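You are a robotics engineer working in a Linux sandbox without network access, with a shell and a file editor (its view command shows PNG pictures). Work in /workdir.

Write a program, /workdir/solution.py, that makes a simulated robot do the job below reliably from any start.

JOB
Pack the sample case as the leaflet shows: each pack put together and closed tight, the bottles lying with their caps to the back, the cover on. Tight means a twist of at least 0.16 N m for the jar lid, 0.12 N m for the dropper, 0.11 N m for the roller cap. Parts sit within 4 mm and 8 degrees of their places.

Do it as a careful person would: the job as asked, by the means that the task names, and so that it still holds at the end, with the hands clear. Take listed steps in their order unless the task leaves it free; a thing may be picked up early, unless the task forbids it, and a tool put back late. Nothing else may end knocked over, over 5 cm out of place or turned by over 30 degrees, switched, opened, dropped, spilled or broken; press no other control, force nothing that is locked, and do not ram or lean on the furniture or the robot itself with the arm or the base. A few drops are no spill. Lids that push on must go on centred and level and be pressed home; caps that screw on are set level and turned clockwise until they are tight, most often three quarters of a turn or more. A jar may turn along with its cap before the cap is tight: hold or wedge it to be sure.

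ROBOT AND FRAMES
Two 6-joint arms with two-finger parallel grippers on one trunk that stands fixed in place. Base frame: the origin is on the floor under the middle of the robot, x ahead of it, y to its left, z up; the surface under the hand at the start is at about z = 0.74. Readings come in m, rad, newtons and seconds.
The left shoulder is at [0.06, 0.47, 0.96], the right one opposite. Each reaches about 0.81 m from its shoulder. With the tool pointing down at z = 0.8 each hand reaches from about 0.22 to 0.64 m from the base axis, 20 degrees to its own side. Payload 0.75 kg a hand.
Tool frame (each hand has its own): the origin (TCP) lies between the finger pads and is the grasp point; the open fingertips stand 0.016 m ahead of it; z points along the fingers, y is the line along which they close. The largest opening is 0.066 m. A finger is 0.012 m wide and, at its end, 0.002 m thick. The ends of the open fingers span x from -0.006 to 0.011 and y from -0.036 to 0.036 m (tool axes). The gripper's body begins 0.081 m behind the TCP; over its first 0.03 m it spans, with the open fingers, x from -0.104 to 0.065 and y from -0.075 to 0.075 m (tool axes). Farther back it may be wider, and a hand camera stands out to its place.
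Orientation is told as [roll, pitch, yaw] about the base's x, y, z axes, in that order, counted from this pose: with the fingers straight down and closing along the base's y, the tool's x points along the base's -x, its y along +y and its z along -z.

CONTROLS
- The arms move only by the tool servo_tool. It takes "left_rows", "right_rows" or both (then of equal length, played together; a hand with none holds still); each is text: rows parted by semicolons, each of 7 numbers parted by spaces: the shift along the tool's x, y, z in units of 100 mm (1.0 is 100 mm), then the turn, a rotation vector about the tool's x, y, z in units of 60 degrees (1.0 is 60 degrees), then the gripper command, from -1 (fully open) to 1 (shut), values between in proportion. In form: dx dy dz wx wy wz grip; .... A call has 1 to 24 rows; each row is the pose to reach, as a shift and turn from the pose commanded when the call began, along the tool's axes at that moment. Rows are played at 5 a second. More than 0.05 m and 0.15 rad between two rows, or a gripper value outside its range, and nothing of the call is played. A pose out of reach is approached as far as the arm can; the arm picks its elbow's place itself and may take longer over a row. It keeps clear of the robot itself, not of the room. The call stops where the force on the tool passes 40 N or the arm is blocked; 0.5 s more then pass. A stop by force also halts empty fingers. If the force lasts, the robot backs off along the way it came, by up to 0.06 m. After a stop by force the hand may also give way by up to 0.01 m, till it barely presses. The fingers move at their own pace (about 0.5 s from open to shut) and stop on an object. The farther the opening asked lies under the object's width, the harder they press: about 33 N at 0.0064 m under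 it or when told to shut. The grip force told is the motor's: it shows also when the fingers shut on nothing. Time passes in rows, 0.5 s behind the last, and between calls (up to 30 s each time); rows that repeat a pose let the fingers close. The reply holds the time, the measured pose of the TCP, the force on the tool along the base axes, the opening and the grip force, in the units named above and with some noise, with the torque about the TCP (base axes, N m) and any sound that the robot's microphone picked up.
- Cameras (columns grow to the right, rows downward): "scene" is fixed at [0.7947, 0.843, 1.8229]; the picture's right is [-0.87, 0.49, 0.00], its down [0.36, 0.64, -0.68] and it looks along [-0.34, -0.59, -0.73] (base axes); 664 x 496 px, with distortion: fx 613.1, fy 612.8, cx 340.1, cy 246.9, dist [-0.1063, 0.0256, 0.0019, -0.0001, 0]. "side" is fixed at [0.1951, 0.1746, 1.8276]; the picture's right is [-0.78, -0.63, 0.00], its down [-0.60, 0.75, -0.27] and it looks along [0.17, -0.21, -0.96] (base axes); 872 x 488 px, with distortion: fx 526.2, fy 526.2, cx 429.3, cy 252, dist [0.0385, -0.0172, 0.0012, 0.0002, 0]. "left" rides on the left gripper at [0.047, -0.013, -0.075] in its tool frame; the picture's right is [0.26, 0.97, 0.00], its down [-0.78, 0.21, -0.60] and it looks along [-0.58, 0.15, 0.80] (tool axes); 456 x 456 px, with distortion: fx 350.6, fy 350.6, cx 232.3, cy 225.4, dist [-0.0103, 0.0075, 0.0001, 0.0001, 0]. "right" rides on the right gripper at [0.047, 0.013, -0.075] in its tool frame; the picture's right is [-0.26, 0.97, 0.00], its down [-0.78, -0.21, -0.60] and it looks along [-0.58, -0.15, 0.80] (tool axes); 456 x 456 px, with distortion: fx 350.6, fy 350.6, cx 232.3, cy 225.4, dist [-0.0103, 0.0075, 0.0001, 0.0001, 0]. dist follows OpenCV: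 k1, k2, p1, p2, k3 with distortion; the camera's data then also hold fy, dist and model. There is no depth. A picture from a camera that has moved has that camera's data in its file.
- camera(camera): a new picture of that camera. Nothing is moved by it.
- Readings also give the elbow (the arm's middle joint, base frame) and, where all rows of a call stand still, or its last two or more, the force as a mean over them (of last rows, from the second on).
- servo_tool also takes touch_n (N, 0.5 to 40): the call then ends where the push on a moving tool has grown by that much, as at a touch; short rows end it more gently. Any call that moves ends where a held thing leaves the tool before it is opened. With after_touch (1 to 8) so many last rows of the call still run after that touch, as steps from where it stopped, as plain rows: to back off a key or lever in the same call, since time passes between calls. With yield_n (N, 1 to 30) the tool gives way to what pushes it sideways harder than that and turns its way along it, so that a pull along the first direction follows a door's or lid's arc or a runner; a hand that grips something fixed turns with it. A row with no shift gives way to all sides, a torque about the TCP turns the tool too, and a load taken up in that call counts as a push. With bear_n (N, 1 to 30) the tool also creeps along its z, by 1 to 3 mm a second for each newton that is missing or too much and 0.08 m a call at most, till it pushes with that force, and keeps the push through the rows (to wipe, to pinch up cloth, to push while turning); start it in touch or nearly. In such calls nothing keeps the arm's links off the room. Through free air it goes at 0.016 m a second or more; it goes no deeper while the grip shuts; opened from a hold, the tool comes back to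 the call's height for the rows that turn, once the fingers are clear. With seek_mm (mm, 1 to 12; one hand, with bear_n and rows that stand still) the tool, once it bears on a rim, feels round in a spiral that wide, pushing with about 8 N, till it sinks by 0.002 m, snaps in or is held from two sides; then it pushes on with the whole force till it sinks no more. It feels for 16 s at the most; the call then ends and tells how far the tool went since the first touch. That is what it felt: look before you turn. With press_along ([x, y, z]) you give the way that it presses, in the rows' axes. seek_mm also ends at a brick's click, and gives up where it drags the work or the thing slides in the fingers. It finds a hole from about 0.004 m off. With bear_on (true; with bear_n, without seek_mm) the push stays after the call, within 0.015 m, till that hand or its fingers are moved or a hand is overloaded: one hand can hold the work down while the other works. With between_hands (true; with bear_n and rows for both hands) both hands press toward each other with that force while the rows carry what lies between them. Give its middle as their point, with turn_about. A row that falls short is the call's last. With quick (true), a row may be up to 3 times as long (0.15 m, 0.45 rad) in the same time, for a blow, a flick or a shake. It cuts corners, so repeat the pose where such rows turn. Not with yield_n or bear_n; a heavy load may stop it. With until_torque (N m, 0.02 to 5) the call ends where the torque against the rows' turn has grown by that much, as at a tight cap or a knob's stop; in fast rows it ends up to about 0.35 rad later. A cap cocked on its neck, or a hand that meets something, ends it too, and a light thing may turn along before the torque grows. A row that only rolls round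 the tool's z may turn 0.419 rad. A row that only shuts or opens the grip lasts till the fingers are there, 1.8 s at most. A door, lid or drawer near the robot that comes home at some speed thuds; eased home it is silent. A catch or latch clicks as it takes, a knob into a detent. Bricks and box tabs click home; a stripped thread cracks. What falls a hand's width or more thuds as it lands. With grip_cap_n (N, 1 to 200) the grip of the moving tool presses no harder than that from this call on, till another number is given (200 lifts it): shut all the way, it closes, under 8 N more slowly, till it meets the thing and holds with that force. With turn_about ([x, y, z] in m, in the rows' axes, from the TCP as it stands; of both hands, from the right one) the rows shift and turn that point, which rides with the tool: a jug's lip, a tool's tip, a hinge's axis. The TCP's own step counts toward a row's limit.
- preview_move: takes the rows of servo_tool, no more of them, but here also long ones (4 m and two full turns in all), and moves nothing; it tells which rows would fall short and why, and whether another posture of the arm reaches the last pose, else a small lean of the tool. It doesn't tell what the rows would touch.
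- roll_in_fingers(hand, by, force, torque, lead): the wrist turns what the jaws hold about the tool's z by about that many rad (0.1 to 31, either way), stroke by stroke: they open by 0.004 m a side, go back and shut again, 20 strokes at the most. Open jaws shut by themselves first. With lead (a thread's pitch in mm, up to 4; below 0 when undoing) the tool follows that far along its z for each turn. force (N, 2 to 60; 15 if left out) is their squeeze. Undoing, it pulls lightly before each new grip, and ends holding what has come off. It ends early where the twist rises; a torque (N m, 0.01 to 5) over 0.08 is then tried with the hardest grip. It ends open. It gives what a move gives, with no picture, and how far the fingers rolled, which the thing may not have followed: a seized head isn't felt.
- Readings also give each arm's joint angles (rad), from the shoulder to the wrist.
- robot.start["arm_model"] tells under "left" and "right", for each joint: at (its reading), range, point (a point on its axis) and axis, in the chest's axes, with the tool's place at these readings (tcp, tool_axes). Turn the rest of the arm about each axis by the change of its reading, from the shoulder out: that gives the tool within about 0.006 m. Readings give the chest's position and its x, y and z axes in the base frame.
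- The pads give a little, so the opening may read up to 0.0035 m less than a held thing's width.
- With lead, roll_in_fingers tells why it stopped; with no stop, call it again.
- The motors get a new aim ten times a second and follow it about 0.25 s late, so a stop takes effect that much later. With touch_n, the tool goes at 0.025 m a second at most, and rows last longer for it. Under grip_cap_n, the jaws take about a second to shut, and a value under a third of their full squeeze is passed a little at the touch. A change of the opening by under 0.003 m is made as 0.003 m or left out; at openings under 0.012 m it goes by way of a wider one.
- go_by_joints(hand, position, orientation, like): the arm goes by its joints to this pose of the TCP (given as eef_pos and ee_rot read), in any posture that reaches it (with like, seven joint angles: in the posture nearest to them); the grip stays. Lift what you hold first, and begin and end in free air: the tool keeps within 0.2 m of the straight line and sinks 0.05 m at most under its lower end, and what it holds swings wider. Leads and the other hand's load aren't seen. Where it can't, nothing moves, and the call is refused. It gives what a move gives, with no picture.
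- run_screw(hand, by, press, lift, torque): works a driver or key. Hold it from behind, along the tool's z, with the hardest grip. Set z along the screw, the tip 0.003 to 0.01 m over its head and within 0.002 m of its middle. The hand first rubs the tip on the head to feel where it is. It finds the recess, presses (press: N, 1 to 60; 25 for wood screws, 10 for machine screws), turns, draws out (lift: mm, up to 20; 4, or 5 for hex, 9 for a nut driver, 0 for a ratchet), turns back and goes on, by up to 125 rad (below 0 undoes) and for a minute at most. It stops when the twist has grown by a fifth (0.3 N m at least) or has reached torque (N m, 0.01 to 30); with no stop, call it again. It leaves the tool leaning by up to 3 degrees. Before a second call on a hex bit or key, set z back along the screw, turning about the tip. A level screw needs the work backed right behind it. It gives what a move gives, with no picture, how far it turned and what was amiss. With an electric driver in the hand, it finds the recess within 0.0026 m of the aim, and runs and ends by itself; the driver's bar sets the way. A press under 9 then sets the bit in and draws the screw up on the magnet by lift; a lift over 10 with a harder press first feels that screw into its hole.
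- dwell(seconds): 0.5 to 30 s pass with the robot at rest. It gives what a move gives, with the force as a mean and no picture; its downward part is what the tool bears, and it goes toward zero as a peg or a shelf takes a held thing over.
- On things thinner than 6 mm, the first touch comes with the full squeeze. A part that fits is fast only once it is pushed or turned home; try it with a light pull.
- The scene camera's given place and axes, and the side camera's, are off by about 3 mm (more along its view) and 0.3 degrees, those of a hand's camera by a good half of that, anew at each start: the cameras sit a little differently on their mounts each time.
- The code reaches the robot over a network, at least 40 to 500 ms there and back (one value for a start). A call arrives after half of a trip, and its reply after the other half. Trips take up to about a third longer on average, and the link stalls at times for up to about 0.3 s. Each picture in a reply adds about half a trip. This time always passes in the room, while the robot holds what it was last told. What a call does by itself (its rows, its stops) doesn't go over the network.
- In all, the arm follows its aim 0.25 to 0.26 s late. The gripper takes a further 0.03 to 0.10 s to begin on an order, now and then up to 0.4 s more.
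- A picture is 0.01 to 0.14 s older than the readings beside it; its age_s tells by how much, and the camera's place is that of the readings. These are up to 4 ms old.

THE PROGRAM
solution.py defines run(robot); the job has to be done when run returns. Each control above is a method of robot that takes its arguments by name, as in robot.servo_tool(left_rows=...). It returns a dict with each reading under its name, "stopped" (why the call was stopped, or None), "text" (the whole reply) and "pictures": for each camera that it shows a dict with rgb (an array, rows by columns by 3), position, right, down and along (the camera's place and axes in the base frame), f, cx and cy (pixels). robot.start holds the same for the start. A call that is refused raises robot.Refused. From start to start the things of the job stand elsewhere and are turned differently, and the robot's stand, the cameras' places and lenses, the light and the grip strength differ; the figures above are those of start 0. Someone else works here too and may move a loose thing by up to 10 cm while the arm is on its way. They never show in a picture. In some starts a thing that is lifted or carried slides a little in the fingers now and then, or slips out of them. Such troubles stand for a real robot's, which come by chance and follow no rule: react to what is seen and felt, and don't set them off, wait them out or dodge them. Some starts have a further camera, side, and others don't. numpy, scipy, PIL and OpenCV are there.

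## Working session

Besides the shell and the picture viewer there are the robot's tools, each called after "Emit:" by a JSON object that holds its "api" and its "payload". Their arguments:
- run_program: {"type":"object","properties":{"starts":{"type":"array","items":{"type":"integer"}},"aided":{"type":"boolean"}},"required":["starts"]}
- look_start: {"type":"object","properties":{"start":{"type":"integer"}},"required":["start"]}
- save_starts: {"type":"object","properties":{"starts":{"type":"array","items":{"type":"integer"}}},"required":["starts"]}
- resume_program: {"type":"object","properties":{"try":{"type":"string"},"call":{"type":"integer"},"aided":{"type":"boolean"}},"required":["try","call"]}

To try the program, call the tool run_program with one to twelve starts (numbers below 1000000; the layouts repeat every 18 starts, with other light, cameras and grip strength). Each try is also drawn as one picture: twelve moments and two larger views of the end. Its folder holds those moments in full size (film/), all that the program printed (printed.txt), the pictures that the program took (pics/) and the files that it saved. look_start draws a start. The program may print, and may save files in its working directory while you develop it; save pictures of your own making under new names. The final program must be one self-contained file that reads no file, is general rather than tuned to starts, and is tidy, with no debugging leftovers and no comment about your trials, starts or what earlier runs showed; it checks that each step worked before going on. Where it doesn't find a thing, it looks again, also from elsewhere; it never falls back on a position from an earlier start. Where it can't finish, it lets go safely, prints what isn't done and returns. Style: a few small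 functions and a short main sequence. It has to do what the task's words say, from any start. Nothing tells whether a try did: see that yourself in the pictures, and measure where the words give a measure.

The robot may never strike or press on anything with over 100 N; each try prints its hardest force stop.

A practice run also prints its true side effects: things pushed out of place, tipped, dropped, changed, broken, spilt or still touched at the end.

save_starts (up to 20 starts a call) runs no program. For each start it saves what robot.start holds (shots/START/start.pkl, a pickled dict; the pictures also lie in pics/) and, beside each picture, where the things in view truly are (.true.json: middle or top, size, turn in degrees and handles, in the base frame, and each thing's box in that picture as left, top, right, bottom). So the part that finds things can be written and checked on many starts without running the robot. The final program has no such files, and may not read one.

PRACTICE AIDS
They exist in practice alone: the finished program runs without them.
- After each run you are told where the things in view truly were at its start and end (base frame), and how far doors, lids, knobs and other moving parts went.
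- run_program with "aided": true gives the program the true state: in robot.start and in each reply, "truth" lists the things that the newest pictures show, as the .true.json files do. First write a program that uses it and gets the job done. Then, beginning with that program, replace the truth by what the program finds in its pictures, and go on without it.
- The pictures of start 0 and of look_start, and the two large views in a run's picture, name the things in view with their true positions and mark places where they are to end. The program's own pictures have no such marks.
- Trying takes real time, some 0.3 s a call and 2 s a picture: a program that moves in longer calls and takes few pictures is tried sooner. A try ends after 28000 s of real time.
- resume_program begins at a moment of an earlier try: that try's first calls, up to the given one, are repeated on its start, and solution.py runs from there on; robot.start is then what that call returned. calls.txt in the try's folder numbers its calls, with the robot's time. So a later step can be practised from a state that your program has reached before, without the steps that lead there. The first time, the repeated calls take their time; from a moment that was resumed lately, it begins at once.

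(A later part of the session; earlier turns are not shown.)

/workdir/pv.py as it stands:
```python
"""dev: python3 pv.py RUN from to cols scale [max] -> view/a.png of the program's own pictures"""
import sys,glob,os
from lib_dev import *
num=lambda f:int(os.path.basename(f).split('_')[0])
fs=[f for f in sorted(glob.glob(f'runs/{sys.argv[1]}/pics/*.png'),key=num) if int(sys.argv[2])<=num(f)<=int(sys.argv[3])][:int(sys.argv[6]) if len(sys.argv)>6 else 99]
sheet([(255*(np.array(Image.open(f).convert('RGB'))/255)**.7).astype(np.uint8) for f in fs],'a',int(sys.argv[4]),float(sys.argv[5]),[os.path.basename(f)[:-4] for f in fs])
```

View /workdir/runs/065_start333/film.png

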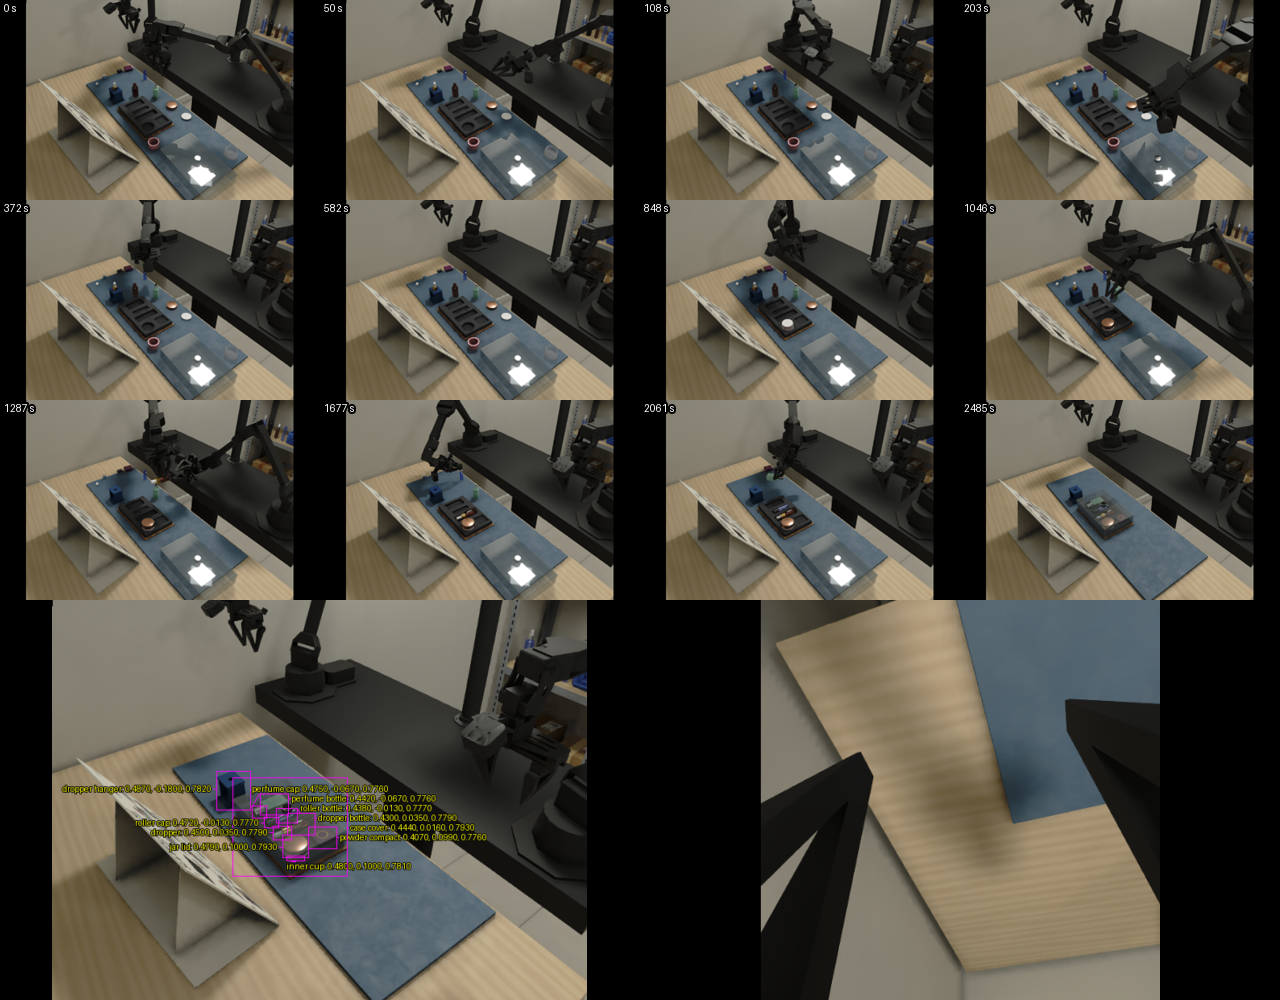

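View /workdir/runs/065_start329/film.png

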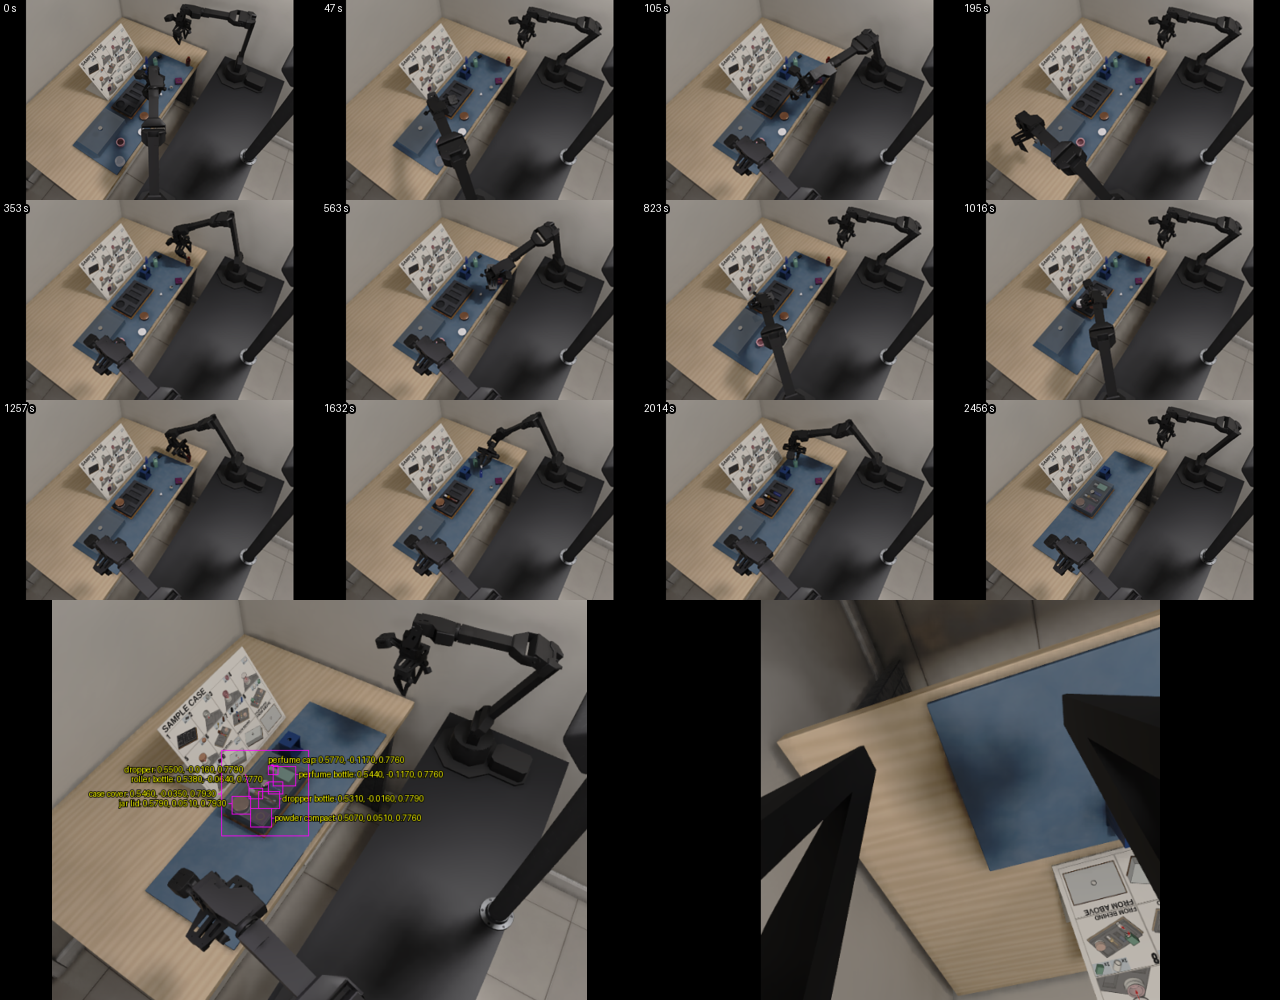

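```bash
cd /workdir; python3 pv.py 065_start329 497 577 5 0.55 15 && cp view/a.png view/check329.png; python3 pv.py 065_start333 755 955 6 0.5 36 && cp view/a.png view/check333.png; ls -la view/check3*.png
```

```text
-rw-r--r-- 1 agent agent 1350364 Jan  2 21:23 view/check329.png
-rw-r--r-- 1 agent agent 2393588 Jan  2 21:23 view/check333.png
```

View /workdir/view/check329.png

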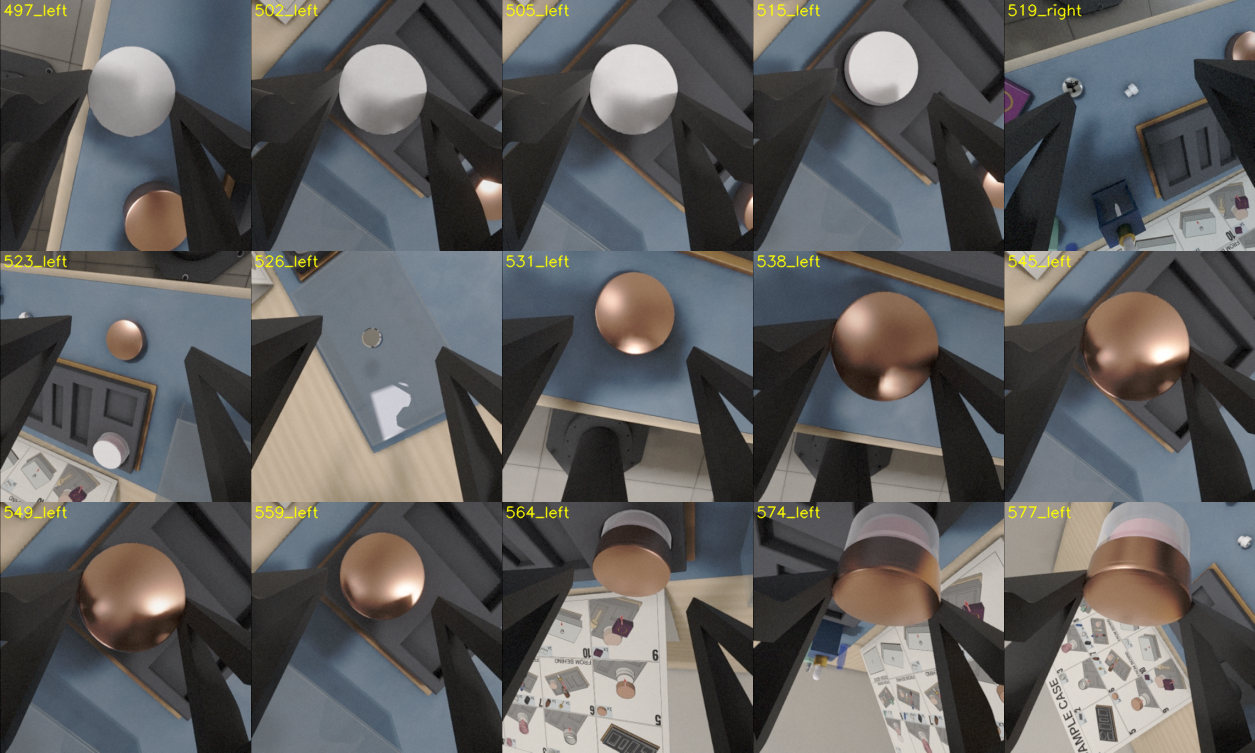

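View /workdir/view/check333.png

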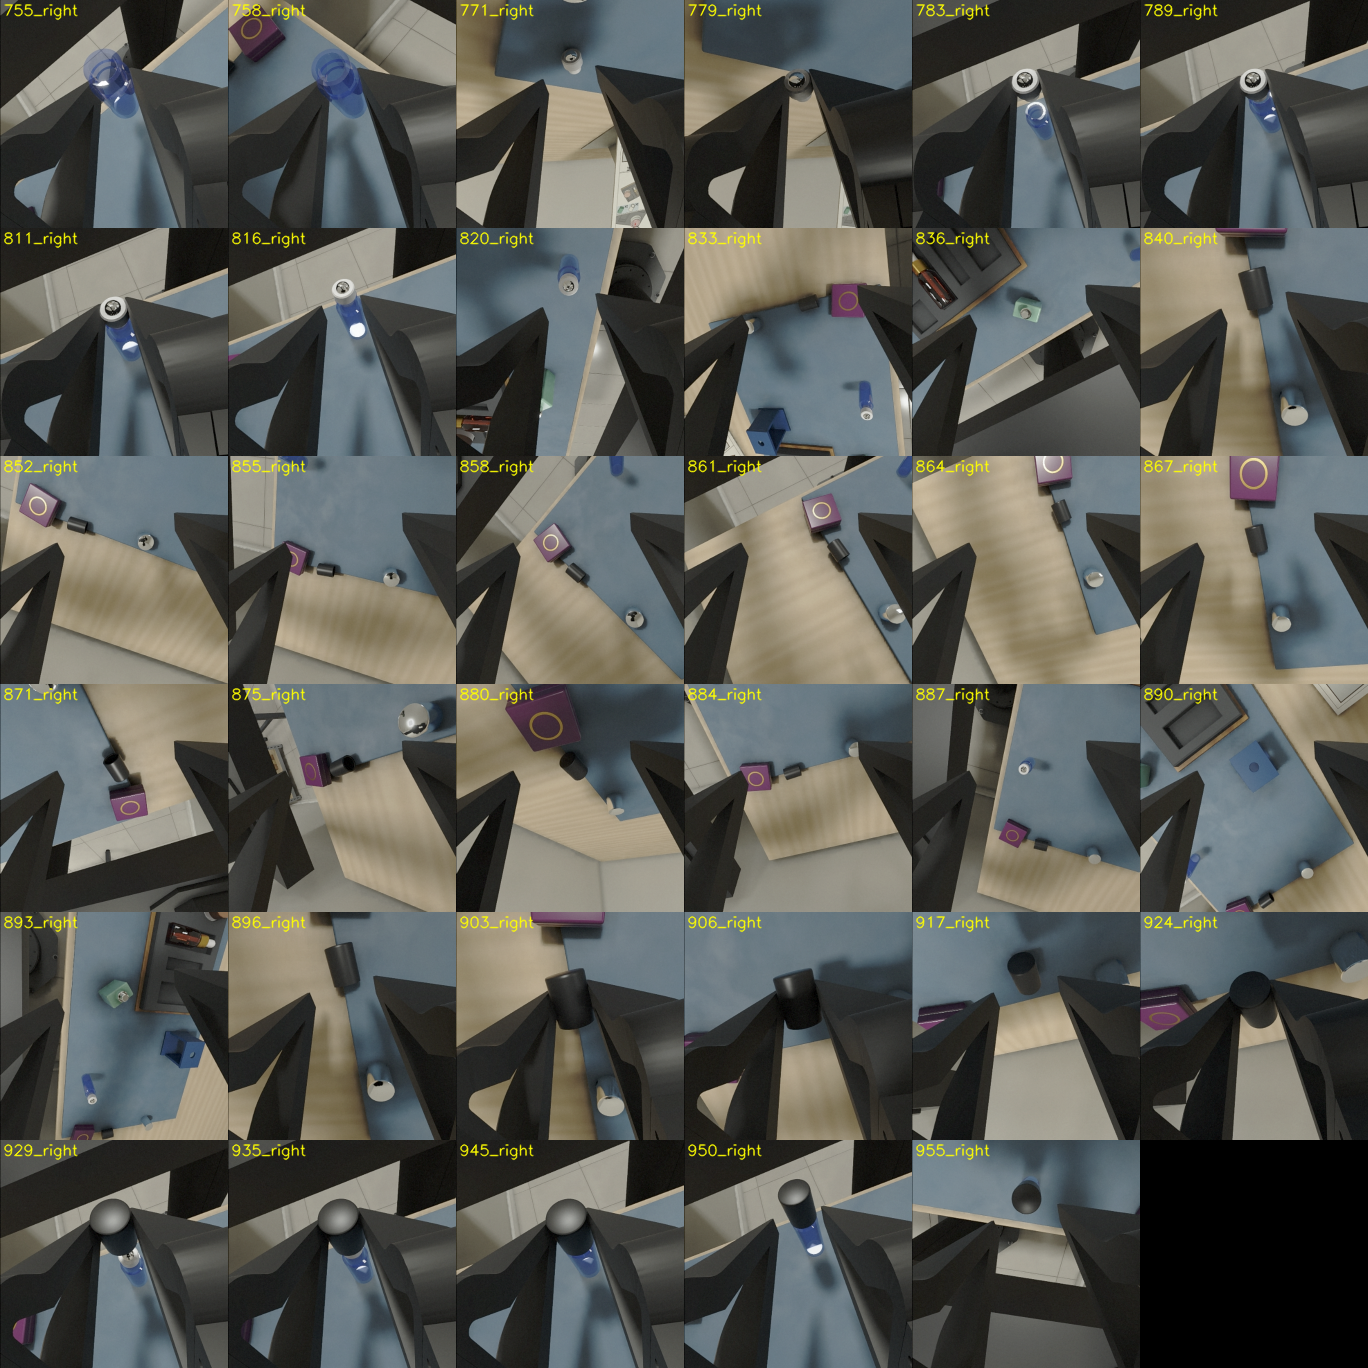

